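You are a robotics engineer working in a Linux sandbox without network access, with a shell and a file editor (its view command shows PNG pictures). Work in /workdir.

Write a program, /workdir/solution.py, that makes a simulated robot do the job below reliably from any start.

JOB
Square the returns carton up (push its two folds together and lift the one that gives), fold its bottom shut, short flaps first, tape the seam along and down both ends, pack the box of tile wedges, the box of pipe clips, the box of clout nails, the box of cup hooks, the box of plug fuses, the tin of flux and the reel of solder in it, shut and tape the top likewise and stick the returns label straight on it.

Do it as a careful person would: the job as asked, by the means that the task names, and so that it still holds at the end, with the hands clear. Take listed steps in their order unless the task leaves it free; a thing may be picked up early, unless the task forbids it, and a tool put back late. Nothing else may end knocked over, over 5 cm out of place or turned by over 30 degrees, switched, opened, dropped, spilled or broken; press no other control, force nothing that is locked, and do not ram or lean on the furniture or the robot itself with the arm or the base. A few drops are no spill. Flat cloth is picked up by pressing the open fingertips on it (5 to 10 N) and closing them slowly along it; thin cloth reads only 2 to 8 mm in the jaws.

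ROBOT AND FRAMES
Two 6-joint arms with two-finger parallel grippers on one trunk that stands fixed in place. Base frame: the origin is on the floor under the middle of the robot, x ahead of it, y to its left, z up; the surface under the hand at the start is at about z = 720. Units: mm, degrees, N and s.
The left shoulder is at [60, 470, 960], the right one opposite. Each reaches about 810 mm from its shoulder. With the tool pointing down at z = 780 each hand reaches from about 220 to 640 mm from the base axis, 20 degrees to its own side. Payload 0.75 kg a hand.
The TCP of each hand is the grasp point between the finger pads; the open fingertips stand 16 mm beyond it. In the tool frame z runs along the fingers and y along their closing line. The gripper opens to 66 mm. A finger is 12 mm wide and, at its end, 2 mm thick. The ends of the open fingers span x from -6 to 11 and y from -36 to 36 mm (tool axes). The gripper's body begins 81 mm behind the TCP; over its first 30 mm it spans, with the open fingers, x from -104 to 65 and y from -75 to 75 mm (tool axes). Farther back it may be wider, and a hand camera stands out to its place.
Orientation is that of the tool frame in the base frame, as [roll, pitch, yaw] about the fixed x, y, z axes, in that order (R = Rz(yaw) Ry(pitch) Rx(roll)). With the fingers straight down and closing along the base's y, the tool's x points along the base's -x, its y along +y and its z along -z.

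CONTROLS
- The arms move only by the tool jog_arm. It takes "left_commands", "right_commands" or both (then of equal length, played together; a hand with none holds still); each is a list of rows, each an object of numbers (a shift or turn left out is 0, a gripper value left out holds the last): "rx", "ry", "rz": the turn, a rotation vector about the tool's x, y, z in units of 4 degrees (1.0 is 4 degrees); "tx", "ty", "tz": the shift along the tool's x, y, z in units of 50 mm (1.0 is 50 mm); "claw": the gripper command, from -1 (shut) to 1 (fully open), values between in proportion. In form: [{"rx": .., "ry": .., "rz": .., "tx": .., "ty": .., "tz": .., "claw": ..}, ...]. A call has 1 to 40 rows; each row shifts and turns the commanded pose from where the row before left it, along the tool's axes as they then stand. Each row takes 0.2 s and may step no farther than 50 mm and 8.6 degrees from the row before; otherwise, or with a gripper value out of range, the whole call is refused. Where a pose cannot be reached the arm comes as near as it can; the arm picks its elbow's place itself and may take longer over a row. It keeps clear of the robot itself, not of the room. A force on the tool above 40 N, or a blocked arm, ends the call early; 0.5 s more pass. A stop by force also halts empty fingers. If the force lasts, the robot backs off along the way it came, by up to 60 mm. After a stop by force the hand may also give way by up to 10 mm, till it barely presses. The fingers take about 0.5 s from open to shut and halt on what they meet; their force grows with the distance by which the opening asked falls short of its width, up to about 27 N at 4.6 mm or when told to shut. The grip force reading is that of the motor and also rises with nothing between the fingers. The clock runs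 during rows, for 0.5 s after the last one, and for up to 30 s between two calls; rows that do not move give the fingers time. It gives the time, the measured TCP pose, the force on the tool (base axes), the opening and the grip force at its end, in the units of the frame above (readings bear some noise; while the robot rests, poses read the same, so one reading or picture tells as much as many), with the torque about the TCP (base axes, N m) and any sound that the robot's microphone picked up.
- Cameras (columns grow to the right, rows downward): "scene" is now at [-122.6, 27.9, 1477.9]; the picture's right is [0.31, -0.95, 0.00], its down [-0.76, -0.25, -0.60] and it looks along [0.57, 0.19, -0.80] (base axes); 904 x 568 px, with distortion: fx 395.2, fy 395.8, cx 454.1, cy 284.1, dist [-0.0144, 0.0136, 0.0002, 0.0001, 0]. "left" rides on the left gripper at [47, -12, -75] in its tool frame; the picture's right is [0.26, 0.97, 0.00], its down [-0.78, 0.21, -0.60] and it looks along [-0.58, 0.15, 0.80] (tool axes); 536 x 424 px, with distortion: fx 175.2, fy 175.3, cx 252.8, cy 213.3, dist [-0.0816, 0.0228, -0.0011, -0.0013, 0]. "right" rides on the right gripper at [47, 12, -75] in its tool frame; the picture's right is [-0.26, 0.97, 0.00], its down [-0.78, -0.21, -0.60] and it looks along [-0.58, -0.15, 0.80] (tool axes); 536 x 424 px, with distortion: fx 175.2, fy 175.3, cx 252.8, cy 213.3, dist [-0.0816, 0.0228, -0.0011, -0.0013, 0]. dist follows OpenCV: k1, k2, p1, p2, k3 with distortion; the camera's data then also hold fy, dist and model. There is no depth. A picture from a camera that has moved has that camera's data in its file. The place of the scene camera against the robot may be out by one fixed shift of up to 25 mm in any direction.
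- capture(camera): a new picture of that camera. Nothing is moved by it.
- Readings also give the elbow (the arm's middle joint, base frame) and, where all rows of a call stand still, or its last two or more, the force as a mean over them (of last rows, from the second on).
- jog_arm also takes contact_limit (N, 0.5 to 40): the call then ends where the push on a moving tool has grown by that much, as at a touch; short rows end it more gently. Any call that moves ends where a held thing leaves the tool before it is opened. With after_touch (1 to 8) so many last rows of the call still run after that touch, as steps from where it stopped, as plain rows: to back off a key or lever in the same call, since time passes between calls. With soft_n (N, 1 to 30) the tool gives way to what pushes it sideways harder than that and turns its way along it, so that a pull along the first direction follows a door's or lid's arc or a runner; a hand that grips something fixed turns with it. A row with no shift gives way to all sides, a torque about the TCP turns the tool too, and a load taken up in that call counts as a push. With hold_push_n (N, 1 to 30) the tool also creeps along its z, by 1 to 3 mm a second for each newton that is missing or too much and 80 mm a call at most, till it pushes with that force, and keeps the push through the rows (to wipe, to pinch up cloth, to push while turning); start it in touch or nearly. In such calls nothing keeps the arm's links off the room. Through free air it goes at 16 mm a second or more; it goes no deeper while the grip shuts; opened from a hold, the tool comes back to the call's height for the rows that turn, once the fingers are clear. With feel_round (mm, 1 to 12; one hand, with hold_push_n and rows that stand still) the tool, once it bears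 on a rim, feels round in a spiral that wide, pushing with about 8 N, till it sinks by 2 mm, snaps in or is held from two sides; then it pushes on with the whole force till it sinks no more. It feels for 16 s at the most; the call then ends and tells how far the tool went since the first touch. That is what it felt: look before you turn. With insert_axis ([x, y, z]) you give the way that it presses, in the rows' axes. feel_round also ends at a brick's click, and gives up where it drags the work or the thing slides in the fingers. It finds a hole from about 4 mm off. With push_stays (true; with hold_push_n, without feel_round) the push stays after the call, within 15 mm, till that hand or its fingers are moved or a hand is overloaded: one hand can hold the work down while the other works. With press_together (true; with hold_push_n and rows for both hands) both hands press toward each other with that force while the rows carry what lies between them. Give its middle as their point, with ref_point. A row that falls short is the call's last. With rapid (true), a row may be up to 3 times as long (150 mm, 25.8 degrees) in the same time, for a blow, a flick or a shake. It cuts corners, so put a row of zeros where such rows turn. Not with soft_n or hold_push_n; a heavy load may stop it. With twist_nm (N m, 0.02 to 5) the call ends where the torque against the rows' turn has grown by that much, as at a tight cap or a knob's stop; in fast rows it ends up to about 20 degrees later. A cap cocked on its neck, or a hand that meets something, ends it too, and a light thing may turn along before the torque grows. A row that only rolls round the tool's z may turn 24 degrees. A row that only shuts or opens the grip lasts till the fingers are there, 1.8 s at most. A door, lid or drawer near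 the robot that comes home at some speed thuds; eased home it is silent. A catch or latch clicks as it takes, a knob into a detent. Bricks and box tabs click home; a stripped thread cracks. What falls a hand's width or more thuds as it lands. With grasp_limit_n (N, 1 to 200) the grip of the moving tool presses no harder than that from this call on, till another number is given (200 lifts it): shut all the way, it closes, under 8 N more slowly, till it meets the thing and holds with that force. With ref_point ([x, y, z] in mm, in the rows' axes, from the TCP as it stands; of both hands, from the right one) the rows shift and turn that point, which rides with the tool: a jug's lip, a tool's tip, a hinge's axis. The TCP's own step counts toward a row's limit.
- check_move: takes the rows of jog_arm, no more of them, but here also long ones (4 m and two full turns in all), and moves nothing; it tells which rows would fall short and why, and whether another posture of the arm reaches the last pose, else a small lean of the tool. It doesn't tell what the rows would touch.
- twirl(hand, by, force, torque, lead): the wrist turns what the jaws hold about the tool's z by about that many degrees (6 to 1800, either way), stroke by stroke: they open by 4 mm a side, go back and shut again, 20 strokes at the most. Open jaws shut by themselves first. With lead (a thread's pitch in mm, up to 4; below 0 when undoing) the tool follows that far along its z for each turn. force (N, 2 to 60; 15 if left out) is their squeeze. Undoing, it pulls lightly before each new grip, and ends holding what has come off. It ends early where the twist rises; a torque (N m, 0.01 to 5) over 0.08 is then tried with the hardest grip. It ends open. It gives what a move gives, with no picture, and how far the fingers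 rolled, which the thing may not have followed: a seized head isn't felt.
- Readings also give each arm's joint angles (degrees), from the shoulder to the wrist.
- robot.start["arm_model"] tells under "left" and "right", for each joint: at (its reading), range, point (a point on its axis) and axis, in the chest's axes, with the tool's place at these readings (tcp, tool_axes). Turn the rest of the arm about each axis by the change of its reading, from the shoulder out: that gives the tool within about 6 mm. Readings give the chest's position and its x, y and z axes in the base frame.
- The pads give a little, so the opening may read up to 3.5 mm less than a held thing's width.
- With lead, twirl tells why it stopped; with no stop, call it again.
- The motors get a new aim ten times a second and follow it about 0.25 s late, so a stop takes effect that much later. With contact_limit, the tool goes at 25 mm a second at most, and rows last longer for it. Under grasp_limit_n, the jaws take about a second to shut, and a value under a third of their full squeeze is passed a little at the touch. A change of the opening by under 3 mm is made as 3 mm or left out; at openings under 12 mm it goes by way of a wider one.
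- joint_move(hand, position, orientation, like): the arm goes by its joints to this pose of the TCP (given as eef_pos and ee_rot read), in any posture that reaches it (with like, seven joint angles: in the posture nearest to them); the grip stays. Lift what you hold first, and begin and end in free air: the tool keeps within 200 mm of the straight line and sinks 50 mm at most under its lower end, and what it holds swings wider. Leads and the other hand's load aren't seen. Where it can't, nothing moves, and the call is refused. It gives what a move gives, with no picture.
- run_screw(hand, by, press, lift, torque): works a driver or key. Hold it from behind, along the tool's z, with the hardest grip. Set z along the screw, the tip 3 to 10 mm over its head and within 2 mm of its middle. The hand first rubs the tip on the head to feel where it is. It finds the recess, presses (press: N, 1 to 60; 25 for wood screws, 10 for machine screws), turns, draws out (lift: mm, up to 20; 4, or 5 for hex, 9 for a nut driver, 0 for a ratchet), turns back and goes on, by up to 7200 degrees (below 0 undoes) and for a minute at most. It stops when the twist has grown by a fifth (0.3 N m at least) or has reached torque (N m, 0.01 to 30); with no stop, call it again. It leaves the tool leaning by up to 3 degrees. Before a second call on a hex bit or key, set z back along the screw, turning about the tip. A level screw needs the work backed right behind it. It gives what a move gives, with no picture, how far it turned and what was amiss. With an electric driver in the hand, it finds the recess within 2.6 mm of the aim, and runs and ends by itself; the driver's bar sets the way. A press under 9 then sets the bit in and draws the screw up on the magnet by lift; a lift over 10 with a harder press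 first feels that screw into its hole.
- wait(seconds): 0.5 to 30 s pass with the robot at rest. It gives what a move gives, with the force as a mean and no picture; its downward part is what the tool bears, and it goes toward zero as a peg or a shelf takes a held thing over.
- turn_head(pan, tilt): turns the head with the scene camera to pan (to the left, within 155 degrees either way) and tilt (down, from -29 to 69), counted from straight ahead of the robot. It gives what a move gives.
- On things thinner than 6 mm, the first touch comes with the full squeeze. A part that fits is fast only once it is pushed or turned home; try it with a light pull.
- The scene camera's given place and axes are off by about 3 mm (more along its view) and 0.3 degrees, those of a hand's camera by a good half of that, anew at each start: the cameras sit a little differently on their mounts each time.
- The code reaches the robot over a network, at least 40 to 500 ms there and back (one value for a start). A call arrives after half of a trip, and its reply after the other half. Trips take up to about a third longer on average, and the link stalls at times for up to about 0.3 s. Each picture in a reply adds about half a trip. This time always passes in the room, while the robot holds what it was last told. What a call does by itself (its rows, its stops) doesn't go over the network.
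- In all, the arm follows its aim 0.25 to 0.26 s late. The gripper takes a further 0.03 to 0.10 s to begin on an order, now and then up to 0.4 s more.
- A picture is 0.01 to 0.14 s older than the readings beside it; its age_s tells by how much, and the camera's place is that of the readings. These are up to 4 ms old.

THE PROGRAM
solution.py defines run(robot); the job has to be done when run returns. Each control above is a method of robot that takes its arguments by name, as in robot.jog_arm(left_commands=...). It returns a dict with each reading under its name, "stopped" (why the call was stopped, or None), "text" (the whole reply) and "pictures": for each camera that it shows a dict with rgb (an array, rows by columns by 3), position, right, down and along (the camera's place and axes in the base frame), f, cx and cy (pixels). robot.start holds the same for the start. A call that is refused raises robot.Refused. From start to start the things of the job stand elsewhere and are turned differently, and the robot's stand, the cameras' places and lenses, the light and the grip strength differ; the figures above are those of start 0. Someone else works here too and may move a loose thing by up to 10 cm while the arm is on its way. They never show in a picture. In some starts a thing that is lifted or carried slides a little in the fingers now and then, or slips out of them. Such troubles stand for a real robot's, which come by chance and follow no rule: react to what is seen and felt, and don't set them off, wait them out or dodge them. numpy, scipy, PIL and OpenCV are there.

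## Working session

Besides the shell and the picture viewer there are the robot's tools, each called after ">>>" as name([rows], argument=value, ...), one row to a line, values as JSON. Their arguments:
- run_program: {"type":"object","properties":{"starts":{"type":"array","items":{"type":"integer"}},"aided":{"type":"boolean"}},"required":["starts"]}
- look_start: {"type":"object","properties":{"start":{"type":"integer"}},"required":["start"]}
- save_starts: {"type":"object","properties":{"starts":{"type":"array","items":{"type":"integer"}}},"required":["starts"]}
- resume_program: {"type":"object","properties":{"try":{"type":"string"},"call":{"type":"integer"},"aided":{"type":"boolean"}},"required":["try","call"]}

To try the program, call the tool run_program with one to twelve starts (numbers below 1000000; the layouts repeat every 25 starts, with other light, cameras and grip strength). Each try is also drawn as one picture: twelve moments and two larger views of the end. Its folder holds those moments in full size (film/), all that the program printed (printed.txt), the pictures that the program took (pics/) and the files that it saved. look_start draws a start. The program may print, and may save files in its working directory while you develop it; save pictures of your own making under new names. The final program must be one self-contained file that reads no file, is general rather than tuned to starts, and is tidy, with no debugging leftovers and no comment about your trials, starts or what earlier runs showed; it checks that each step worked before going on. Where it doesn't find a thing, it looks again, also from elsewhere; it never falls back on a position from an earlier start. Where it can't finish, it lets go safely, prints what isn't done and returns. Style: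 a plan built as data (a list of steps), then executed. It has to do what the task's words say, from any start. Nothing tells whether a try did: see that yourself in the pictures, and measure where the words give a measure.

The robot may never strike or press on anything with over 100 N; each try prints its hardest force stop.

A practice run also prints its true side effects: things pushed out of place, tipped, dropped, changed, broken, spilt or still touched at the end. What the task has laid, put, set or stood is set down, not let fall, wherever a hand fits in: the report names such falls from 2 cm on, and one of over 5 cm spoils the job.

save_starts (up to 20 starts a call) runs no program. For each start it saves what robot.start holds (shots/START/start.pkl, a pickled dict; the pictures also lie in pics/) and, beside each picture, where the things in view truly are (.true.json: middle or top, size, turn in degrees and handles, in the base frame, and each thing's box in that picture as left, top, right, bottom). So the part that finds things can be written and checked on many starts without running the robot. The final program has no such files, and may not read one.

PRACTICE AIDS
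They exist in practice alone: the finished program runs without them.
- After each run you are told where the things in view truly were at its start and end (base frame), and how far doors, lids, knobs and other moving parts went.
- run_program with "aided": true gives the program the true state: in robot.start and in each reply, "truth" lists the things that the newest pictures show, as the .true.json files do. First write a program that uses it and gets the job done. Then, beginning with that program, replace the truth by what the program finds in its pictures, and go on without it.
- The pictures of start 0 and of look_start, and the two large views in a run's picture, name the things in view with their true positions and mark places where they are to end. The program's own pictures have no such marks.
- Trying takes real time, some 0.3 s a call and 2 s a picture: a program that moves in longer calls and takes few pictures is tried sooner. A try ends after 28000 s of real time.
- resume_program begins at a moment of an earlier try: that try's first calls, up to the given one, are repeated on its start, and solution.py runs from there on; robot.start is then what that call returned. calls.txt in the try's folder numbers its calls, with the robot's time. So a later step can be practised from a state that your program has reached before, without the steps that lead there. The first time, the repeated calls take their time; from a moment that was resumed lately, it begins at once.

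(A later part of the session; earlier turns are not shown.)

```bash
cd /workdir; wc -l src/*.py; cat src/b_motion.py
```

```text
   208 src/a_geom.py
   253 src/b_motion.py
   198 src/c_sight.py
   270 src/d_space.py
    99 src/dev.py
    58 src/e_carton.py
    85 src/f_looks.py
   205 src/g_eyes.py
   277 src/h_bench.py
   339 src/i_wares.py
   277 src/j_tube.py
   263 src/k_flaps.py
   229 src/l_tape.py
   110 src/m_label.py
    96 src/z_plan.py
  2967 total

# ---------------------------------------------------------------- moving the arms

STIFFNESS = vec(75, 265, 227, 80, 150, 12)
# How far each joint rests from its aim: by its load, by friction and by friction under load; and the doubt in that.
LAG = np.array([[0, 0.08, 0.04, 0.3, 0.15, 0], [0.12, 0.2, 0.1, 0.25, 0.2, 0.2], [0, 0.07, 0.09, 0, 0, 0]]).T
LAG_DOUBT = np.array([[0.01, 0.08, 0.06, 0.6, 0.5, 0.01], [0.08] * 6, [0.01, 0.03, 0.03, 0.01, 0.01, 0.01]]).T
OPEN, SHUT = 66.0, 0.0
NO_PUSH = np.zeros(3)
Way = namedtuple('Way', 'pose opening push', defaults=(None, NO_PUSH))
Knot = namedtuple('Knot', 'q opening push', defaults=(None, NO_PUSH))
Load = namedtuple('Load', 'balls weight centre point up')
NO_LOAD = Load(np.zeros((0, 4)), 0.0, np.zeros(3), TIP * Z, None)


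def gravity_torques(side, q):
    k = links(side, q)
    fore = unit(k.wrist - k.elbow)
    masses = [(0.8, (SHOULDER[side] + k.elbow) / 2, 2), (0.45, k.elbow + 120 * fore, 3),
              (0.35, k.wrist - 40 * fore, 4), (0.8, k.wrist + 85 * k.tool.R[:, 2], 6)]
    origins = [SHOULDER[side], SHOULDER[side], k.elbow, k.wrist, k.wrist, k.wrist]
    out = np.zeros(6)
    for mass, at, joints in masses:
        for i in range(joints):
            arm, axis = at - origins[i], k.axes[i]
            out[i] += 9.81e-3 * mass * (arm[0] * axis[1] - arm[1] * axis[0])
    return out


def lag_terms(side, q, drag):
    weight = gravity_torques(side, q)
    return np.column_stack([weight, -drag, -drag * np.abs(weight)])


def across(orders):
    """Joint aims of the arms (row, arm, joint), changed so that a wrist passes its straight posture in one pure step.

    Returns all but the first, each with the number of the row that it stems from."""
    orders[..., 4] = np.copysign(np.maximum(np.abs(orders[..., 4]), 2), orders[..., 4])
    out, stems = [], []
    for i, (a, b) in enumerate(zip(orders, orders[1:])):
        passing = a[:, 4] * b[:, 4] < 0
        for end in (a, b) if passing.any() else ():
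            out.append((a + b) / 2)
            out[-1][passing, 4] = np.copysign(2, end[passing, 4])
        out.append(b)
        stems += [i] * (len(out) - len(stems))
    return list(zip(out, stems))


class Arm:
    """One arm: turns true tool poses into commands and readings into true poses."""

    def __init__(self, side):
        self.side = side
        self.zero, self.base, self.mount = np.zeros(6), np.zeros(3), np.zeros(6)
        self.sent = self.order = self.aim = self.q = None
        self.lag, self.rests, self.exact = LAG.copy(), [], False
        self.load, self.borne, self.held, self.trail = NO_LOAD, 0.0, None, []
        self.drag, self.push, self.opening = np.zeros(6), np.zeros(3), OPEN

    def read(self, reply):
        side = self.side
        self.q = np.delete(reply[side + '_joint angles'], 2)
        self.raw = Pose(vec(*reply[side + '_eef_pos']), from_euler(reply[side + '_ee_rot']))
        self.force = vec(*reply[side + '_contact_force'])
        self.width, self.squeeze = reply[side + '_gripper_width'], reply[side + '_grasp_force']

    def restart(self):
        """Takes the measured pose for the commanded one, as the robot does after a stop."""
        self.sent, self.order, self.aim, self.exact = self.raw, self.q, self.q, False
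        self.drag, self.push = np.zeros(6), np.zeros(3)

    def fall_short(self, before, after, text):
        """Works out what stays commanded when a row between two joint aims ends as a reply's text tells."""
        short = re.search(r'short by ([\d.]+)', text)
        length = norm(links(self.side, before).tool.p - links(self.side, after).tool.p) + 1e-6
        self.order = after + min(float(short.group(1)) / length if short else 0, 1) * (before - after)
        if short and abs(self.q[4]) < 5:
            self.order += (self.q[3] - self.order[3]) * vec(0, 0, 0, 1, 0, -1)
        self.sent, self.exact = links(self.side, self.order).tool, False

    def true_pose(self, q):
        return links(self.side, q + self.zero).tool.shifted(self.base)

    @property
    def pose(self):
        return self.true_pose(self.q)

    @property
    def goal(self):
        return self.true_pose(self.aim)

    def options(self, pose):
        return postures(self.side, pose.shifted(-self.base)) - self.zero

    def solve(self, pose, near):
        q = min(self.options(pose), key=lambda a: np.abs(a - near).sum())
        if margin(q) < 1:
            raise OutOfReach(f'the {self.side} hand cannot reach {pose.p.round()}')
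        return q

    def learn(self):
        """Refits the joints' lag to where the arm has come to rest in free air."""
        if self.borne or abs(self.q[4]) < 12 or self.q[2] < 35 or np.abs(self.q - self.order).max() > 4:
            return
        self.rests.append((lag_terms(self.side, self.q, self.drag), self.q - self.order))
        terms, errors = map(np.array, zip(*self.rests))
        for i in range(6):
            prior = (0.3 / LAG_DOUBT[i]) ** 2
            self.lag[i] = np.linalg.solve(terms[:, i].T @ terms[:, i] + np.diag(prior),
                                          terms[:, i].T @ errors[:, i] + prior * LAG[i])

    def head_for(self, knot):
        """The joint aims that make the soft joints stand at a knot while the tool bears its load and pushes."""
        self.drag = np.clip(self.drag + (knot.q - self.aim) / 0.4, -1, 1)
        self.aim, self.push = knot.q, knot.push
        self.borne += np.clip(self.load.weight - self.borne, -1.5, 1.5)
        R, lift = links(self.side, self.aim).tool.R, self.borne * Z
        torque = np.cross(R @ self.load.point, self.push) + np.cross(R @ self.load.centre, lift)
        give = np.degrees(jacobian(self.side, self.aim).T @ np.append(self.push + lift, torque) / 1000 / STIFFNESS)
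        order = self.aim + give - (self.lag * lag_terms(self.side, self.aim, self.drag)).sum(1)
        order[2] = max(order[2], UPPER_BEND + 6)
        return np.clip(order, LIMITS[:, 0] + 0.5, LIMITS[:, 1] - 0.5)

    def row(self, order, opening):
        """The row for jog_arm that leads on to the given joint aims."""
        delta = self.sent.inverse() @ links(self.side, order).tool
        turn = to_rotvec(delta.R)
        part = min(1, 49.5 / (norm(delta.p) + 1e-9), 8.55 / (norm(turn) + 1e-9))
        shift, turn = part * delta.p, part * turn
        self.sent, self.order = self.sent @ Pose(shift, from_rotvec(turn)), order
        row = dict(zip(('tx', 'ty', 'tz', 'rx', 'ry', 'rz'), [*(shift / 50).tolist(), *(turn / 4).tolist()]))
        if opening is not None:
            row['claw'], self.opening = claw(opening), opening
        return row


def slack(knots):
    """Knots that leave the jaws as they are and do not push."""
    return [Knot(knot.q) for knot in knots]


def moved(side, knots, shift):
    """Knots with the tool shifted a little."""
    def move(q):
        slopes = jacobian(side, q) * np.repeat((1, 200), 3)[:, None]
        return q + np.degrees(np.linalg.solve(slopes.T @ slopes + 100 * np.eye(6), shift @ slopes[:3]))

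    return [knot._replace(q=move(knot.q)) for knot in knots]


def claw(opening):
    return float(2 * opening / OPEN - 1)


class Rig:
    """The robot with both arms."""

    def __init__(self, robot):
        self.robot = robot
        self.arms = {side: Arm(side) for side in SIDES}
        self.left, self.right = self.arms['left'], self.arms['right']
        self.head_shift, self.head_mount, self.whites, self.heard = np.zeros(3), np.zeros(6), {}, ''
        for arm in self.arms.values():
            arm.read(robot.start)
            arm.restart()

    def call(self, control, **arguments):
        reply = getattr(self.robot, control)(**arguments)
        if 'left_eef_pos' in reply:
            for arm in self.arms.values():
                arm.read(reply)
        self.heard += reply.get('heard') or ''
        if reply.get('stopped'):
            for arm in self.arms.values():
                arm.restart()
            raise Trouble(reply['stopped'])
        return reply

    def move(self, step=30, turn=6, **ways):
        """Takes one or both hands straight to a pose or Way each."""
        ways = {side: way if isinstance(way, Way) else Way(way) for side, way in ways.items()}
        count = max(max(norm(way.pose.p - self.arms[side].goal.p) / 25, way.pose.angle_to(self.arms[side].goal) / 8, 1)
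                    for side, way in ways.items())
        knots = {}
        for side, way in ways.items():
            arm = self.arms[side]
            knots[side] = [Knot(arm.aim)]
            for f in np.linspace(0, 1, math.ceil(count) + 1)[1:]:
                q = arm.solve(arm.goal.toward(way.pose, f), knots[side][-1].q)
                knots[side].append(Knot(q, way.opening, arm.push + f * (way.push - arm.push)))
        self.follow(step, turn, **{side: run[1:] for side, run in knots.items()})

    def follow(self, step=30, turn=6, **knots):
        """Takes one or both arms through Knots, side by side, at most step mm and turn degrees in a row."""
        rows = {side: [] for side in knots}
        last = {side: Knot(self.arms[side].aim, None, self.arms[side].push) for side in knots}
        for pair in zip(*knots.values()):
            target = dict(zip(knots, pair))
            count = max(self.rows_needed(side, last[side], knot, step, turn) for side, knot in target.items())
            for side, (q, opening, push) in target.items():
                rows[side] += [Knot(last[side].q + f * (q - last[side].q), opening,
                                    last[side].push + f * (push - last[side].push)) for f in np.arange(1, count + 1) / count]
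            last = target
        self.play(rows)

    @staticmethod
    def rows_needed(side, a, b, step, turn):
        poses = [links(side, q).tool for q in np.linspace(a.q, b.q, 5)]
        pace = max(max(norm(u.p - v.p) / step, u.angle_to(v) / turn) for u, v in zip(poses, poses[1:]))
        return math.ceil(max(4 * pace, np.abs(b.q - a.q).max() / 8, norm(b.push - a.push) / 5, 1) - 0.05)

    def play(self, knots, tries=3):
        """Sends one row for each knot. An arm that sticks at its straight wrist is bent through it from where it is."""
        arms = [self.arms[side] for side in knots]
        for arm in arms:
            arm.trail += [knot.q for knot in knots[arm.side]]
        orders = [[arm.order] + [arm.head_for(knot) for knot in knots[arm.side]] for arm in arms]
        rows = across(np.array(orders).swapaxes(0, 1))
        while rows:
            passed = [[arm.order for arm in arms]] + [order for order, _ in rows[:40]]
            reply = self.call('jog_arm', **{arm.side + '_commands': [arm.row(order[i], knots[arm.side][stem].opening)
                                                                    for order, stem in rows[:40]] for i, arm in enumerate(arms)})
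            short = {key.split()[0]: text for key, text in reply.items() if 'out of reach' in key}
            if not short:
                rows = rows[40:]
                continue
            number, tries = min(int(re.search(r'\d+', text).group()) for text in short.values()), tries - 1
            for arm, before, after in zip(arms, passed[number - 1], passed[number]):
                arm.fall_short(before, after, short.get(arm.side, ''))
            if not tries or any(abs(self.arms[side].q[4]) > 5 for side in short):
                for arm in arms:
                    arm.aim, arm.push = arm.q, NO_PUSH
                raise Trouble('an arm fell short at ' + ' and '.join(short.values()))
            through = np.array([arm.order for arm in arms])
            through[:, 4] = passed[number][:, 4]
            rows = [(through, rows[number - 1][1])] + rows[number - 1:]

    def pin(self, side):
        """Tells the robot an arm's present aim outright, so that it is known exactly again."""
        arm = self.arms[side]
        pose = links(side, arm.order).tool
        self.call('joint_move', hand=side, position=pose.p.tolist(), orientation=to_euler(pose.R),
                  like=np.insert(arm.order, 2, 0).tolist())
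        arm.sent, arm.exact = pose, True

    def grip(self, **openings):
        """Sets the jaws' openings while the hands stay as they are."""
        self.call('jog_arm', **{side + '_commands': [{'claw': claw(opening)}] for side, opening in openings.items()})
        for side, opening in openings.items():
            self.arms[side].opening = opening
```

```bash
cd /workdir; cat src/j_tube.py
```

```text
# ---------------------------------------------------------------- squaring the carton and standing it up

VEE, FLAT, OVERBENT, NEARER = 20, 8, 133, -25
PINCH = vec(-107, 0, 87)
UNDER_SLAB = block(WORLD, (-300, -700, TABLE), (175, 700, 830))


def stop_station(pose, blocks, angle, force=0, gap=0, up=0):
    """The shut left fingertips as a stop at the left fold, and later low on the wall that rises from it."""
    c, s = cos_sin(angle)
    rise, tilt = np.interp(angle, (40, 50, 92), (-3, 16, 28)), np.interp(angle, (12, 40, 50, 92), (28, 7, 7, 46))
    point = vec(NEARER, 122 - max(rise, 0) * c + 4 * s, np.interp(angle, (8, 15), (2, 1)) if angle <= 40 else 4 + rise * s)
    pitches, rolls = family((-10, 0, 10, 20), (0, 180)).T
    R = np.array([pose.R @ rot_x(-tilt) @ rot_y(-pitch) @ DOWN @ rot_z(roll) for pitch, roll in zip(pitches, rolls)])
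    push = pose.R @ vec(0, -force, np.interp(angle, (8, 15, 30, 40, 50, 60, 80), (0, -3, -3, 0, 2, -1, 0)) * (force > 0))
    return Station(tips_at(pose @ (point + (0, gap, up)), R), SHUT, push, blocks, (), np.abs(pitches) / 30)


def outer_finger(pose, blocks, angle, y, z, push):
    """The open right jaws, leaning over the carton, with the outer finger's tip at a place beside the right fold."""
    pitches = np.arange(-10, 31, 5)
    R = np.array([pose.R @ rot_x(VEE) @ rot_y(-pitch) @ DOWN for pitch in pitches])
    return Station(tips_at(pose @ (NEARER, y, z) + OPEN / 2 * R[..., 1], R), OPEN, pose.R @ push, blocks, (),
                   np.abs(pitches - min(angle, 90) / 6) / 25)


def poke_station(pose, blocks, angle, force=0, gap=0, up=0):
    """The outer finger's tip on the edge of the right fold, level with its crease, where a push opens it best."""
    c, s = cos_sin(angle)
    return outer_finger(pose, blocks, 0, -120 - 170 * c - 2 * s - gap, 2 + 170 * s + up, force * Y)


def vee_station(pose, blocks, angle, force=0, down=0, gap=0, up=0):
    """The jaws astride the right fold: the outer finger behind it, the other's tip on top."""
    c, s = cos_sin(angle)
    lap = OPEN * cos_sin(VEE)[1]
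    y = -120 - 170 * c - 3.5 * s + lap * min(c / s, math.tan(math.radians(VEE + 5))) * min(1, angle / 15)
    return outer_finger(pose, blocks, angle, y - gap, 11 + 170 * s - lap + up, vec(0, force, -down))


def squaring_paths(bench, tube, blocks):
    """Both hands push the folds together and the right one lifts its fold. It then goes on alone, well past square.

    A flat carton is first opened a little by the fingertips and let down again, so that its creases have given."""
    stop, poke, vee = (partial(station, tube.pose, blocks) for station in (stop_station, poke_station, vee_station))
    start = np.clip(tube.angle, FLAT, 92)
    squeeze = min(20, 6400 / ((tube.pose @ (NEARER, -290, 0))[0] - SHOULDER['right'][0]))
    if start > FLAT:
        pairs = [(stop(start, 0, gap, up), vee(start, 0, 0, gap, up)) for gap, up in ((10, 60), (9, 12), (9, 4))]
    else:
        pairs = [(stop(2, 0, gap, up), poke(2, 0, gap, up - 6)) for gap, up in ((10, 60), (9, 12), (9, 3))]
        pairs += [(stop(2, force, gap), poke(angle, force, gap)) for angle, force, gap in
                  ((2, 0, 9), (2, 0, 0), (2, squeeze, 0), (8, squeeze, 0), (18, squeeze, 0), (30, squeeze, 0),
                   (20, 6, 0), (FLAT, 4, 0), (FLAT, 0, 0))]
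        pairs += [(stop(2), poke(FLAT, 0, 12)), (stop(2), vee(FLAT, 0, 0, 14))]
    pairs.append((stop(start), vee(start)))
    for angle in [a for a in (12, 15, 20, 25, 30, 35, 40, 45, 50, 55, 60, 70, 80, 86) if a > start] + [92]:
        force, down = np.interp(angle, (12, 20, 30, 40, 60), (10, 16, 15, 7, 4)), np.interp(angle, (50, 80, 92), (1, 3, 8))
        pairs.append((stop(angle, force * (angle < 85)), vee(angle, force, down)))
    pairs += [(stop(92, 0, gap, up), pairs[-1][1]) for gap, up in ((25, 30), (70, 90), (120, 150))]
    left, right = map(list, zip(*pairs))
    right += [vee(angle, 2, 7) for angle in (100, 110, 120, 127, OVERBENT)]
    right += [vee(angle, 1, 4) for angle in (127, 120, 110, 100, 90)]
    right += [vee(90, 0, 0, gap, up) for gap, up in ((0, 5), (40, 25), (80, 60))]
    return bench.plan_both(left, right, turn=11)


def feel_table(bench, path):
    """Lowers a hand till it sinks no more, and corrects the arm's height and its path by where that is."""
    arm = bench.arms[path.side]
    for _ in range(7):
        height = arm.pose.p[2]
        bench.move(**{path.side: arm.goal.shifted(-2.5 * Z)})
        if arm.force[2] > 12 or arm.pose.p[2] > height - 0.7 and arm.pose.p[2] > arm.goal.p[2] + 2:
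            break
    half = arm.width / 2 + 2
    error = np.clip((arm.pose @ family((-6, 11), (-half, half), (TIP,)))[:, 2].min() - TABLE, -6, 6)
    arm.base[2] -= error
    path.knots[:] = moved(path.side, path.knots, error * Z)


def crack(bench, paths):
    """Opens the flat carton a little and lets it down. Where it gives, the hands come nearer to each other."""
    def span():
        return bench.carton.pose.R[:, 1] @ (bench.left.pose.p - bench.right.pose.p)

    for path in paths:
        feel_table(bench, path)
    bench.tread(paths, 2, 6, 4)
    flat = span()
    bench.tread(paths, 6, 9, 4)
    gave = span() < flat - 15
    bench.tread(paths, 9, 14, 7)
    if not gave:
        raise Trouble('the folds have not given')


def sight_tube(bench):
    """Finds the lying carton's pose and angle. Once it has opened, it takes a picture from its side to tell them apart."""
    tube, views = bench.carton, [bench.look()]
    while True:
        seen = max((fit(tube_parts, views, tube.pose.shifted(y * Y), (angle,), size=130)
                    for angle, y in family((2, 35, 65, 92), (0, -40, 40))), key=lambda f: (abs(f.shape[0]) < OVERBENT, f.weight))
        tube.pose, tube.angle = seen.pose, abs(seen.shape[0])
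        if tube.angle <= FLAT or len(views) > 1:
            return
        views.append(bench.peek('left', tube.pose @ (0, 150, 60), tube.pose.R[:, 1]))


def square(bench):
    sight_tube(bench)
    if bench.carton.angle <= FLAT:
        lay_out(bench)
    bench.review()
    left, right = paths = with_room(bench, lambda blocks: squaring_paths(bench, bench.carton, blocks))
    bench.reach_for(*paths)
    bench.tread(paths, 1, 3, 8)
    if bench.carton.angle <= FLAT:
        crack(bench, paths)
    bench.tread(paths, 14 if bench.carton.angle <= FLAT else 3, len(left.knots) - 3, 8, 3)
    if bench.left.pose.p[2] < bench.left.goal.p[2] - 8:
        bench.move(8, left=bench.left.pose.shifted(bench.carton.pose.R @ (0, 25, 0)))
    bench.tread([left], -3, None, 14)
    if bench.right.pose.p[2] < bench.right.goal.p[2] - 4 and bench.right.force[2] < 3:
        raise Trouble('the right hand has lost the fold')
    bench.tread([right], len(left.knots), -8, 10)
    bench.call('wait', seconds=10)
    bench.tread([right], -8, None, 10)
    bench.carton.angle = 92


def check_square(bench):
    sight_tube(bench)
    if abs(bench.carton.angle - 90) > 7:
        raise Trouble('the carton is not square')


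def standing_path(bench, tube, blocks):
    """The right hand pinches the top wall's near flap, turns that end up and sets the carton on its site.

    Returns that path and the room that the carton takes on it."""
    shear = -85 * cos_sin(tube.angle)[0]
    site = work_sites(bench)[0].shifted(-9 * X)
    start, turn = tube.pose @ (0, shear, 0), wrap(yaw_of(site) - 270 - yaw_of(tube.pose))
    drawn = max(start[0], 375), start[1]
    ways = family((340, 370, 400), (-200, -160, -120), (0.3, 0.45, 0.6), (0, 18))
    ways[:, 0] += site.p[0] - 380
    pinch = tips_at(np.tile(PINCH + shear * Y, (len(ways), 1)),
                    np.array([rot_z(skew) @ frame(rot_y(3.4) @ X, x=-Y) for skew in ways[:, 3]]))

    def hanging(f, lift):
        pitch = np.interp(f, (0, 0.55), (11.6, 90))
        c, s = cos_sin(pitch)
        return stack([Pose(vec(*(np.interp(f, (0, 0.1, 0.55, 1), at) for at in zip(start, drawn, (x, y), site.p)),
                               TABLE + HALF_TUBE * s + 88 * c + lift),
                           tube.pose.R @ rot_z(np.interp(f, (first, 1), (0, turn))) @ rot_y(pitch)) for x, y, first, _ in ways])

    cartons = [hanging(f, np.interp(f, (0, 0.1, 0.45, 0.6), (3, 10, 15, 28))) for f in np.linspace(0, 1, 15)]
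    outline = family(np.linspace(-1, 1, 8), np.linspace(-1, 1, 8), (-1, 1)) * (HALF_TUBE, HALF_LENGTH, 88)
    swept = np.array([c.p[:, None] + outline @ c.R.swapaxes(1, 2) for c in cartons[1:]]).swapaxes(0, 1).reshape(len(ways), -1, 3)
    gap = gap_to_blocks(Balls(swept, np.full(swept.shape[1], 4.0)), [*blocks, SLAB])
    cost = np.where(gap > 0, 2 * np.maximum(0, 1 - gap / 20) + ways[:, 3] / 20, np.inf)
    lying = Pose(np.tile(start + 88 * Z, (len(ways), 1)), np.tile(tube.pose.R, (len(ways), 1, 1)))
    reach = [lying @ tips_at(pinch.ahead(TIP).p + d, rot_y(11.6) @ pinch.R) for d in ((-62, 0, 40), (-58, 0, 8), (0, 0, -2))]
    stations = [Station(poses, OPEN, NO_PUSH, blocks, (), cost) for poses in reach]
    stations += [Station(poses @ pinch, SHUT, NO_PUSH, blocks) for poses in cartons + [hanging(1, 12)]]
    stations += [Station(hanging(1, 0) @ pinch, SHUT, -2 * Z, blocks), Station(hanging(1, 70) @ pinch, 30, NO_PUSH, blocks)]
    path = bench.plan('right', stations)
    low = swept[path.picks[0]][swept[path.picks[0], :, 2] < TABLE + 50]
    return path, Balls(low * (1, 1, 0) + (TABLE + 18) * Z, np.full(len(low), 22.0))


def stand(bench):
    if isinstance(bench.carton, Carton):
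        return keep_site(bench, 0)
    bench.review()
    make_room(bench, standing_path(bench, bench.carton, bench.fixtures())[1])
    path, _ = standing_path(bench, bench.carton, bench.things())
    bench.reach_for(path)
    bench.tread([path], 1, 3, 10)
    bench.grip(right=SHUT)
    bench.tread([path], 3, -3, 14, 4)
    bench.tread([path], -3, -1, 6)
    bench.grip(right=30)
    bench.carton = Carton(work_sites(bench)[0], BOTTOM_UP)
    bench.tread([path], -1, None, 15)


def opening_room(bench, pose, spare):
    """The room that the carton and the hands need to square it at a pose and stand it up; None if that cannot be done."""
    fixtures, hulls = bench.fixtures(), [Tube(pose, angle).hull() for angle in (2, OVERBENT)]
    room = joined(*(ground(hull, 4 + spare) for hull in hulls))
    if gap_to_blocks(room, fixtures + [UNDER_SLAB]) < 0:
        return None
    try:
        paths = squaring_paths(bench, Tube(pose, 2), fixtures)
        if min(path.room for path in paths) < spare / 2:
            return None
        path, swept = standing_path(bench, Tube(pose, 92), fixtures)
    except OutOfReach:
        return None
    if max(p.cost for p in (*paths, path)) > 2.2 - spare / 20:
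        return None
    flat, leaning = ground(hulls[0], 10), ground(block(pose, (-HALF_TUBE, 0, 0), (HALF_TUBE, 160, 0)), 10)
    return joined(flat, leaning, swept, room_of(bench, *paths, path))


def opening_place(bench):
    """The nearest pose at which the flat carton can be opened, and the room that it takes on its way and there."""
    now = bench.carton.pose
    room = opening_room(bench, now, 0)
    if room:
        return now, room
    yaw = yaw_of(now)
    moves = family(range(-60, 121, 15), range(-90, 121, 15), (0, -yaw / 2, -yaw))
    for x, y, turn in sorted(moves, key=lambda move: norm(move * (1, 1, 2))):
        pose = Pose(now.p + (x, y, 0), rot_z(yaw + turn))
        lane = joined(*(ground(Tube(now.toward(pose, f), 2).hull(), 4) for f in (0.35, 0.7)))
        room = gap_to_blocks(lane, bench.fixtures()) > 0 and opening_room(bench, pose, 12)
        if room:
            return pose, joined(room, lane)
    raise Trouble('there is no room to open the carton')


def clear_table(bench):
    """Moves the wares away that lie where the carton is to be worked on, or that no hand could take from beside it."""
    bench.review()
    bottom, packing, _ = work_sites(bench)
    bodies = [ground(Carton(bottom.toward(packing, f), UPRIGHT).body(), 25) for f in (0, 0.5, 1)]
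    gun = [ground(box, 45) for box in bench.gun.blocks()]
    bench.reserved = joined(*bodies, *gun)
    blocks = bench.fixtures() + [block(packing, (-134, -99, 0), (134, 99, UPRIGHT + FLAP))]

    def can_take(ware, blocks):
        return any(bench.rate(side, table_stations(side, ware, ware.pose, blocks)).min() < 3 for side in SIDES)

    shut_in = [ware for ware in bench.loose() if not can_take(ware, blocks) and can_take(ware, bench.fixtures())]
    make_room(bench, joined(opening_place(bench)[1], *bodies), shut_in)


def check_cleared(bench):
    bench.review()
    if any(lies_in(ground(Carton(site, UPRIGHT).body(), 5), ware) for site in work_sites(bench)[:2] for ware in bench.loose()):
        raise Trouble('a ware still lies where the carton is to stand')


def lay_out(bench):
    """Draws the flat carton, with both hands pressed on it, to where it can be opened."""
    bench.review()
    pose, room = opening_place(bench)
    now = bench.carton.pose
    if pose is now:
        return
    make_room(bench, room)
    now = bench.carton.pose
    leans = family(range(-20, 31, 10), range(-30, 31, 10), (0, 90, 180, 270))
    R = np.array([rot_y(-pitch) @ rot_x(tilt) @ DOWN @ rot_z(roll) for pitch, tilt, roll in leans])

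    def stations(spot, blocks):
        pull = 3 * unit(pose @ spot - now @ spot)
        way = [(0, 50, NO_PUSH), (0, 12, NO_PUSH), (0, 2, -6 * Z), *((f, 2, pull - 6 * Z) for f in (0.1, 0.4, 0.7, 1)),
               (1, 12, NO_PUSH), (1, 50, NO_PUSH)]
        return [Station(tips_at(now.toward(pose, f) @ spot + up * Z, R), SHUT, push, blocks, (),
                        np.abs(leans[:, :2]).sum(1) / 60) for f, up, push in way]

    paths = with_room(bench, lambda blocks: bench.plan_both(stations(vec(-10, 70, 8), blocks), stations(vec(-10, -210, 11), blocks)))
    bench.reach_for(*paths)
    bench.tread(paths, 1, None, 7)
    bench.carton.pose = pose


def check_laid_out(bench):
    bench.review()
    if not opening_room(bench, bench.carton.pose, 0):
        raise Trouble('the flat carton does not lie where it can be opened')
```

```bash
cd /workdir; cat src/h_bench.py src/z_plan.py
```

```text
# ---------------------------------------------------------------- the things on the table

class Thing:
    """A thing on the table: its looks, the boxes that it fills, the hand on its side and where to search for it."""

    def __init__(self, name, parts, boxes, side, area, yaws):
        self.name, self.parts, self.boxes, self.side, self.area, self.yaws = name, parts, boxes, side, area, yaws
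        self.middle = np.concatenate([part.points for part in parts]).mean(0)
        self.pose = self.near = None

    def lose(self):
        """Forgets the pose, but not the whereabouts."""
        if self.pose:
            self.pose, self.near = None, self.pose.p

    def blocks(self, pose=None):
        return [block(pose or self.pose, low, high) for low, high in self.boxes]


class Ware(Thing):
    """One of the things to pack. Its pose lies under its middle, with x along its length.

    Its reach is how far from the shoulder an arm can still lift it."""

    def __init__(self, name, size, looks, paint, reach=750):
        self.size, self.round, self.reach = vec(*size), looks is not box_parts, reach
        self.slot, self.shifted = None, False
        half = self.size / 2 * (0.9 if self.round else 1)
        super().__init__(name, looks(size, paint), [((-half[0], -half[1], 0), (half[0], half[1], size[2]))], 'left',
                         ((170, -340), (780, 520)), range(0, 180, 15))
        self.grip, self.opening = max(size[2] - 20, 9), min(size[1] + 16, OPEN)


WARES = [('box of tile wedges', (75, 50, 36), box_parts, 'yellow'), ('box of pipe clips', (75, 48, 34), box_parts, 'blue'),
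         ('box of clout nails', (70, 45, 32), box_parts, 'orange', 635), ('box of cup hooks', (70, 45, 28), box_parts, 'green'),
         ('box of plug fuses', (60, 40, 22), box_parts, 'purple'), ('tin of flux', (52, 52, 34), tin_parts, 'red'),
         ('reel of solder', (52, 52, 28), reel_parts, 'sooty')]
REST = vec(0, -20, 112, 0, 88, 0)
HAND_CAMERA = vec(47, 0, -75)
ALL_OVER = ((250, 300), (250, 120), (520, 300), (540, 60), (540, -160), (280, -300))
LEAFLET_LEAN = 30


class Bench(Pilot):
    """The robot and what it has seen on its table."""

    def __init__(self, robot):
        super().__init__(robot)
        self.wares = [Ware(*row) for row in WARES]
        self.gun = Thing('tape gun', GUN_PARTS, [((-60, -12, 0), (80, 12, 45)), ((76, -30, 0), (188, 80, 56)),
                                                 ((180, -48, 0), (249, 10, 56))],
                         'right', ((140, -700), (640, -160)), range(-48, 49, 6))
        self.label = Thing('returns label', LABEL_PARTS, [((-57, -60, 0), (84, 60, LABEL_LIFT + 1))],
                           'right', ((400, -620), (820, -60)), range(-54, 55, 6))
        self.carton = self.reserved = self.gun_home = self.label_grip = None
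        self.low, self.high = vec(175, -900), vec(700, 900)
        self.unexplored = [block(WORLD, (175, -900, TABLE), (900, 900, 815)), block(WORLD, (690, -600, TABLE), (900, 600, 1020))]
        self.leaflet, self.chance = [], np.random.default_rng(0)

    def loose(self, but=None):
        """The wares that lie on the table."""
        return [ware for ware in self.wares if ware.pose and ware.slot is None and ware is not but]

    def fixtures(self, but=None):
        known = [thing for thing in (self.gun, self.label) if thing.pose and thing is not but]
        return self.unexplored + self.leaflet + [box for thing in known for box in thing.blocks()]

    def things(self, but=None):
        return self.fixtures(but) + [box for ware in self.loose(but) for box in ware.blocks()]

    def obstacles(self, but=None):
        return self.things(but) + ([self.carton.hull()] if self.carton else [])

    def reach_for(self, *paths):
        for path in paths:
            self.approach(path, self.obstacles())

    def rest(self, *sides):
        for side in sides or SIDES:
            self.travel(side, REST, self.obstacles())
            if not self.arms[side].exact and not self.arms[side].load.weight:
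                self.pin(side)

    def capture(self, camera):
        return View(self, camera, self.call('capture', camera=camera)['pictures'][camera])

    def look(self):
        """A picture of the table with the arms out of the way."""
        self.rest()
        return self.capture('scene')

    def peek(self, side, point, toward=None, along=np.zeros(3)):
        """A picture of a point from a hand camera near it: if need be from a given side, and rather along an axis."""
        poses, costs = [], []
        for bearing, slope in family(range(0, 360, 30), (35, 55, 80)):
            back = rot_z(bearing) @ rot_y(-slope) @ X
            hidden = screens(self.carton.hull(), point + 230 * back, point + 25 * back)
            if back @ toward > 0.45 if toward is not None else not hidden:
                turns = [frame(-back, x=X + 0.01) @ rot_z(roll) @ rot_y(45) for roll in range(0, 360, 30)]
                poses += [Pose(point + 230 * back - R @ HAND_CAMERA, R) for R in turns]
                costs += [-10 * min(abs(back @ along), 0.55)] * len(turns)
        if not poses:
            raise OutOfReach(f'the carton hides {point.round()}')
        station = Station(stack(poses), OPEN, NO_PUSH, self.obstacles() + [TOP], (), np.array(costs))
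        self.reach_for(self.plan(side, [station], want=30))
        return self.capture(side)

    def look_at(self, *spots, axes=None):
        """Pictures of spots on the table, each from the nearer hand that can get there.

        They are taken roughly along the x of some axes, or else from a new side each time."""
        views = []
        for x, y, *_ in spots:
            along = rot_z(self.chance.uniform(0, 360)) @ X if axes is None else axes @ rot_z(self.chance.uniform(-25, 25)) @ X
            for side in SIDES if y > 0 else SIDES[::-1]:
                with suppress(OutOfReach):
                    views.append(self.peek(side, vec(x, y, TABLE + 20), along=along))
                    self.rest(side)
                    break
        return views

    def sight(self, thing, views, pose=None, slack=6, size=110):
        """How a thing suits the best of some pictures, near a pose or else near where it was last seen."""
        pose, views = pose or thing.pose, [view.behind(self.carton.hull()) for view in views]
        return fit(lambda: thing.parts, best_views(views, pose @ thing.middle, 4), pose, slack=slack, size=size, leash=30)

    def leads(self, thing, views, near):
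        """How a thing suits some pictures at the spots where it may lie, the best first; only near a place, if one is given.

        The first picture is the scene camera's. It is also searched alone, since less is hidden in it."""
        area = thing.area if near is None else (near[:2] - 135, near[:2] + 135)
        views, taken, fits = [view.behind(self.carton.hull()) for view in views], self.obstacles()[len(self.unexplored):], []
        for some in [views[:1], views][:len(views)]:
            poses = [pose for pose in search(thing.parts, some, *area, thing.yaws, 20)
                     if gap_to_blocks(Balls((pose @ thing.middle)[None], np.zeros(1)), taken) > 12]
            fits += [self.sight(thing, views, pose, slack=12, size=70) for pose in poses[:8]
                     if all(norm(pose.p - f.pose.p) > 8 for f in fits)]
        return sorted((f for f in fits if f.seen > 0.25 and f.merit > 0.4), key=lambda f: (not sure(f), -f.merit - f.proof))

    def find(self, thing, views):
        """Finds a thing in some pictures, or else in further ones: of its whereabouts and at last of the whole table.

        A lead that leaves a doubt, or that only one picture shows, is looked at from close by."""
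        thing.lose()
        views, near = list(views), thing.near
        for spots, around in [((), near), *[((near,), near)] * (near is not None), (ALL_OVER, None)]:
            views += self.look_at(*spots)
            for lead in self.leads(thing, views, around)[:2]:
                close = [] if sure(lead) and len(views) > 1 else self.look_at(lead.pose @ thing.middle, axes=lead.pose.R)
                views += close
                for seen in (self.sight(thing, some, lead.pose) for some in (views, close) if some):
                    if sure(seen):
                        thing.pose = seen.pose
                        return
        raise Trouble(f'the {thing.name} is nowhere to be seen')

    def review(self, *things):
        """Looks whether the carton and some things, or else all unpacked wares, are still where they were."""
        view = self.look()
        self.follow_carton(view)
        things = things or [ware for ware in self.wares if ware.slot is None]
        for thing in things:
            seen = thing.pose and self.sight(thing, [view])
            if seen and seen.seen > 0.6 and seen.quality < POOR:
                thing.lose()
            elif seen and seen.seen > 0.6 and norm(seen.pose.p - thing.pose.p) > 6:
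                thing.pose = seen.pose
        for thing in things:
            if not thing.pose:
                self.find(thing, [view])
        return view

    def confirm(self, thing, view):
        """The pose at which a picture from close by shows a thing. It has to be about the known one."""
        seen = self.sight(thing, [view], size=150)
        if seen.quality < POOR or norm(seen.pose.p - thing.pose.p) > 25:
            thing.lose()
            raise Trouble(f'the {thing.name} is not where it was')
        return seen.pose

    def sight_carton(self, view, pose=None, shape=()):
        """How the carton suits a picture. Where a shape tells the long flaps' folds, they are fitted too."""
        carton = self.carton
        if isinstance(carton, Tube):
            return fit(tube_parts, [view], pose or carton.pose, (carton.angle,), size=260)
        return fit(lambda *folds: carton_parts(carton.top, {**carton.folds, **dict(zip(LONG, folds))}), [view],
                   pose or carton.pose, shape, size=260)

    def follow_carton(self, view):
        """Updates the carton from a picture; it may have been shifted."""
        carton = self.carton
        seen = self.sight_carton(view)
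        if seen.quality < 0.72 or norm(seen.pose.p - carton.pose.p) > 20:
            tries = [self.sight_carton(view, carton.pose @ slid(*shift, 0)) for shift in family((-60, 60), (-60, 60))]
            seen = max([seen, *tries], key=lambda f: f.weight)
        if seen.quality < 0.6:
            raise Trouble('the carton does not look as it should')
        carton.pose = seen.pose
        if isinstance(carton, Tube):
            carton.angle = max(abs(seen.shape[0]), 2)


# ---------------------------------------------------------------- getting ready

SURVEY = np.array([[25, -10, 145, 70, 45, 15], [-5, -15, 150, 100, 30, -110], [55, 25, 120, 75, -65, -45],
                   [30, -10, 130, 160, 35, 40], [35, 40, 55, 165, -85, 150], [20, 0, 100, 50, 55, 140],
                   [70, 10, 125, -80, 80, 120], [65, 10, 130, -80, 40, 0], [70, 20, 115, -60, 95, -40],
                   [40, 15, 60, -5, 95, 10], [10, 45, 70, 85, 90, -30], [5, -5, 110, -50, 35, -60]], float)


def survey(bench):
    """Calibrates arms and cameras on pictures from many postures, and finds every thing in them."""
    bench.call('turn_head', pan=-5, tilt=52)
    views = [bench.look()]
    for side in SIDES:
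        for q in SURVEY:
            bench.travel(side, q, bench.obstacles())
            views.append(bench.capture(side))
        bench.rest(side)
    matches = find_matches(views)
    if calibrate(bench, views, matches) < 500:
        raise Trouble('the pictures have too little in common')
    for camera in ('scene', *SIDES):
        bench.whites[camera] = table_colour([view for view in views if view.camera == camera])
    views[0] = bench.look()
    bench.carton = Tube(search(tube_parts(2), views[:1], (220, -240), (560, 160), range(-40, 41, 5), 1)[0], 2)
    bench.follow_carton(views[0])
    for thing in (bench.label, bench.gun, *bench.wares):
        bench.find(thing, views)
        if thing is bench.label:
            note_leaflet(bench, triangulated(views, matches))
    level(bench, views)
    take_stock(bench)


def note_leaflet(bench, spots):
    """The leaflet leans at the back, left of the label. Spots on its face tell where."""
    x, _, z = spots[np.all(np.abs(spots - (800, 100, 880)) < (240, 200, 100), axis=1)].T
    if len(x) < 30:
        raise Trouble('the back of the table does not show')
    foot = np.median(x - (z - TABLE) * math.tan(math.radians(LEAFLET_LEAN)))
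    face = Pose(vec(foot - 10, 0, TABLE), rot_y(LEAFLET_LEAN))
    bench.leaflet, bench.high = [block(face, (0, bench.label.pose.p[1] + 90, 0), (200, 600, 330))], vec(foot - 15, 900)


def take_stock(bench):
    """Notes the gun's place, and how far the things show the table to reach."""
    bench.unexplored, bench.gun_home = [], bench.gun.pose
    spread = np.concatenate([corners(box) for box in bench.obstacles()[len(bench.leaflet):]])[:, :2]
    bench.low, bench.high[1] = spread.min(0), spread[:, 1].max()


def level(bench, views):
    """Corrects the heights of arms and cameras, so that the wares are seen to stand on the table."""
    close = [view for view in views if view.camera == 'left']
    lift = np.median([fit(lambda up, parts=ware.parts: [part._replace(points=part.points + up * Z) for part in parts],
                          best_views(close, ware.pose @ ware.middle, 7), ware.pose, (0,), slack=6, size=110).shape[0]
                      for ware in bench.wares])
    for shift in (bench.left.base, bench.right.base, bench.head_shift):
        shift[2] -= np.clip(lift, -8, 8)
    for view in views:
        view.place()
    for thing in (bench.label, bench.gun, *bench.wares):
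        thing.pose = bench.sight(thing, [view for view in views if view.camera != other(thing.side)], slack=4).pose


def check_survey(bench):
    bench.review(bench.label, bench.gun, *bench.wares)


def work_sites(bench):
    """Where the carton stands to have its bottom shut, to be packed and to have its top shut."""
    x = bench.low[0] + 125
    packing = on_table(max(x, 345), np.interp(x, (345, 420), (-25, 20)), np.interp(x, (345, 420), (160, 150)))
    return on_table(max(x, 389), -62, 163), packing, on_table(max(x, 412), -55, 152)


# ---------------------------------------------------------------- the plan

Step = namedtuple('Step', 'words act check tries', defaults=(5,))
PLAN = [
    Step('find the things', survey, check_survey, 3),
    Step('clear the working room', clear_table, check_cleared, 10),
    Step('lay the flat carton where it can open', lay_out, check_laid_out),
    Step('square the carton up', square, check_square),
    Step('stand it bottom up', stand, partial(check_site, number=0)),
    Step('fold the bottom shut', fold_bottom, check_flaps),
    Step('tape the bottom', tape, check_tape, 9),
    Step('turn the carton over', turn_over, partial(check_site, number=1)),
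    *(Step(f'pack the {row[0]}', partial(pack, number=i), partial(check_packed, number=i), 8) for i, row in enumerate(WARES)),
    Step('slide the carton clear of the robot', partial(keep_site, number=2), partial(check_site, number=2)),
    Step('fold the top shut', fold_top, check_flaps),
    Step('tape the top', tape, check_tape, 9),
    Step('stick the label on', stick_label, check_label),
    Step('press the label down', press_label, check_label_straight, 2),
    Step('leave the tape gun in its place', settle_gun, check_gun),
]


def back_out(bench, side):
    """Takes a hand out of touch: the gun straight up, anything else back the way it came."""
    arm = bench.arms[side]
    if arm.held and arm.width < arm.held.width - 8:
        arm.held.thing.near = arm.pose.p
        arm.load, arm.held = NO_LOAD, None
    if not arm.held and arm.load is not LABEL_LOAD and arm.opening == SHUT and arm.width > 1.5:
        bench.grip(**{side: min(arm.width + 16, OPEN)})
    apart = np.array([np.abs(q - arm.aim).sum() for q in arm.trail or [arm.aim]])
    trail = arm.trail[:1 + np.argmax(apart < apart.min() + 3)]
    if arm.load is GUN_LOAD:
        bench.move(10, right=arm.goal.shifted(max(0, 1000 - arm.goal.p[2], 40) * Z))
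    elif len(trail) > 1:
        bench.follow(14, **{side: [Knot(q) for q in trail[::-1]]})


def recover(bench):
    """Gets both hands free and empty after something has gone wrong."""
    for side in sorted(SIDES[::-1], key=lambda side: bench.arms[side].held is not None) * 3:
        with suppress(Trouble, bench.robot.Refused):
            back_out(bench, side)
            if bench.arms[side].held:
                put_back(bench, side)
            bench.rest(side)


def carry_out(bench, step):
    """Does a step and checks it, again if need be. Tells whether it worked."""
    for _ in range(step.tries):
        try:
            step.act(bench)
            step.check(bench)
            return True
        except (Trouble, bench.robot.Refused) as trouble:
            print(f'{step.words}: {trouble}')
            recover(bench)
    return False


def lower(bench, side):
    """Sets what a hand holds down on the nearest free spot of the table."""
    arm = bench.arms[side]
    thing, tool, home, width = arm.held
    for shift in sorted(family(range(-150, 151, 30), range(-150, 151, 30), (0,)), key=norm)[1:]:
        footprint = joined(*(ground(box, 5) for box in thing.blocks(home.shifted(shift))))
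        inside = np.all((footprint.centres[:, :2] > bench.low) & (footprint.centres[:, :2] < bench.high))
        if inside and gap_to_blocks(footprint, bench.obstacles()) > 0:
            arm.held = Held(thing, tool.shifted(shift), home.shifted(shift), width)
            with suppress(OutOfReach):
                return put_back(bench, side)


def give_up(bench):
    """Lets go of whatever a hand still has, low over where it came from, and takes the hands clear."""
    recover(bench)
    with suppress(Trouble, bench.robot.Refused):
        if bench.right.load is LABEL_LOAD:
            return_label(bench)
        for side, arm in bench.arms.items():
            if arm.held:
                lower(bench, side)
    recover(bench)


def run(robot):
    bench = Bench(robot)
    for number, step in enumerate(PLAN):
        if not carry_out(bench, step):
            give_up(bench)
            print('Not done:', '; '.join(later.words for later in PLAN[number:]))
            return
    print('The job is done.')
```

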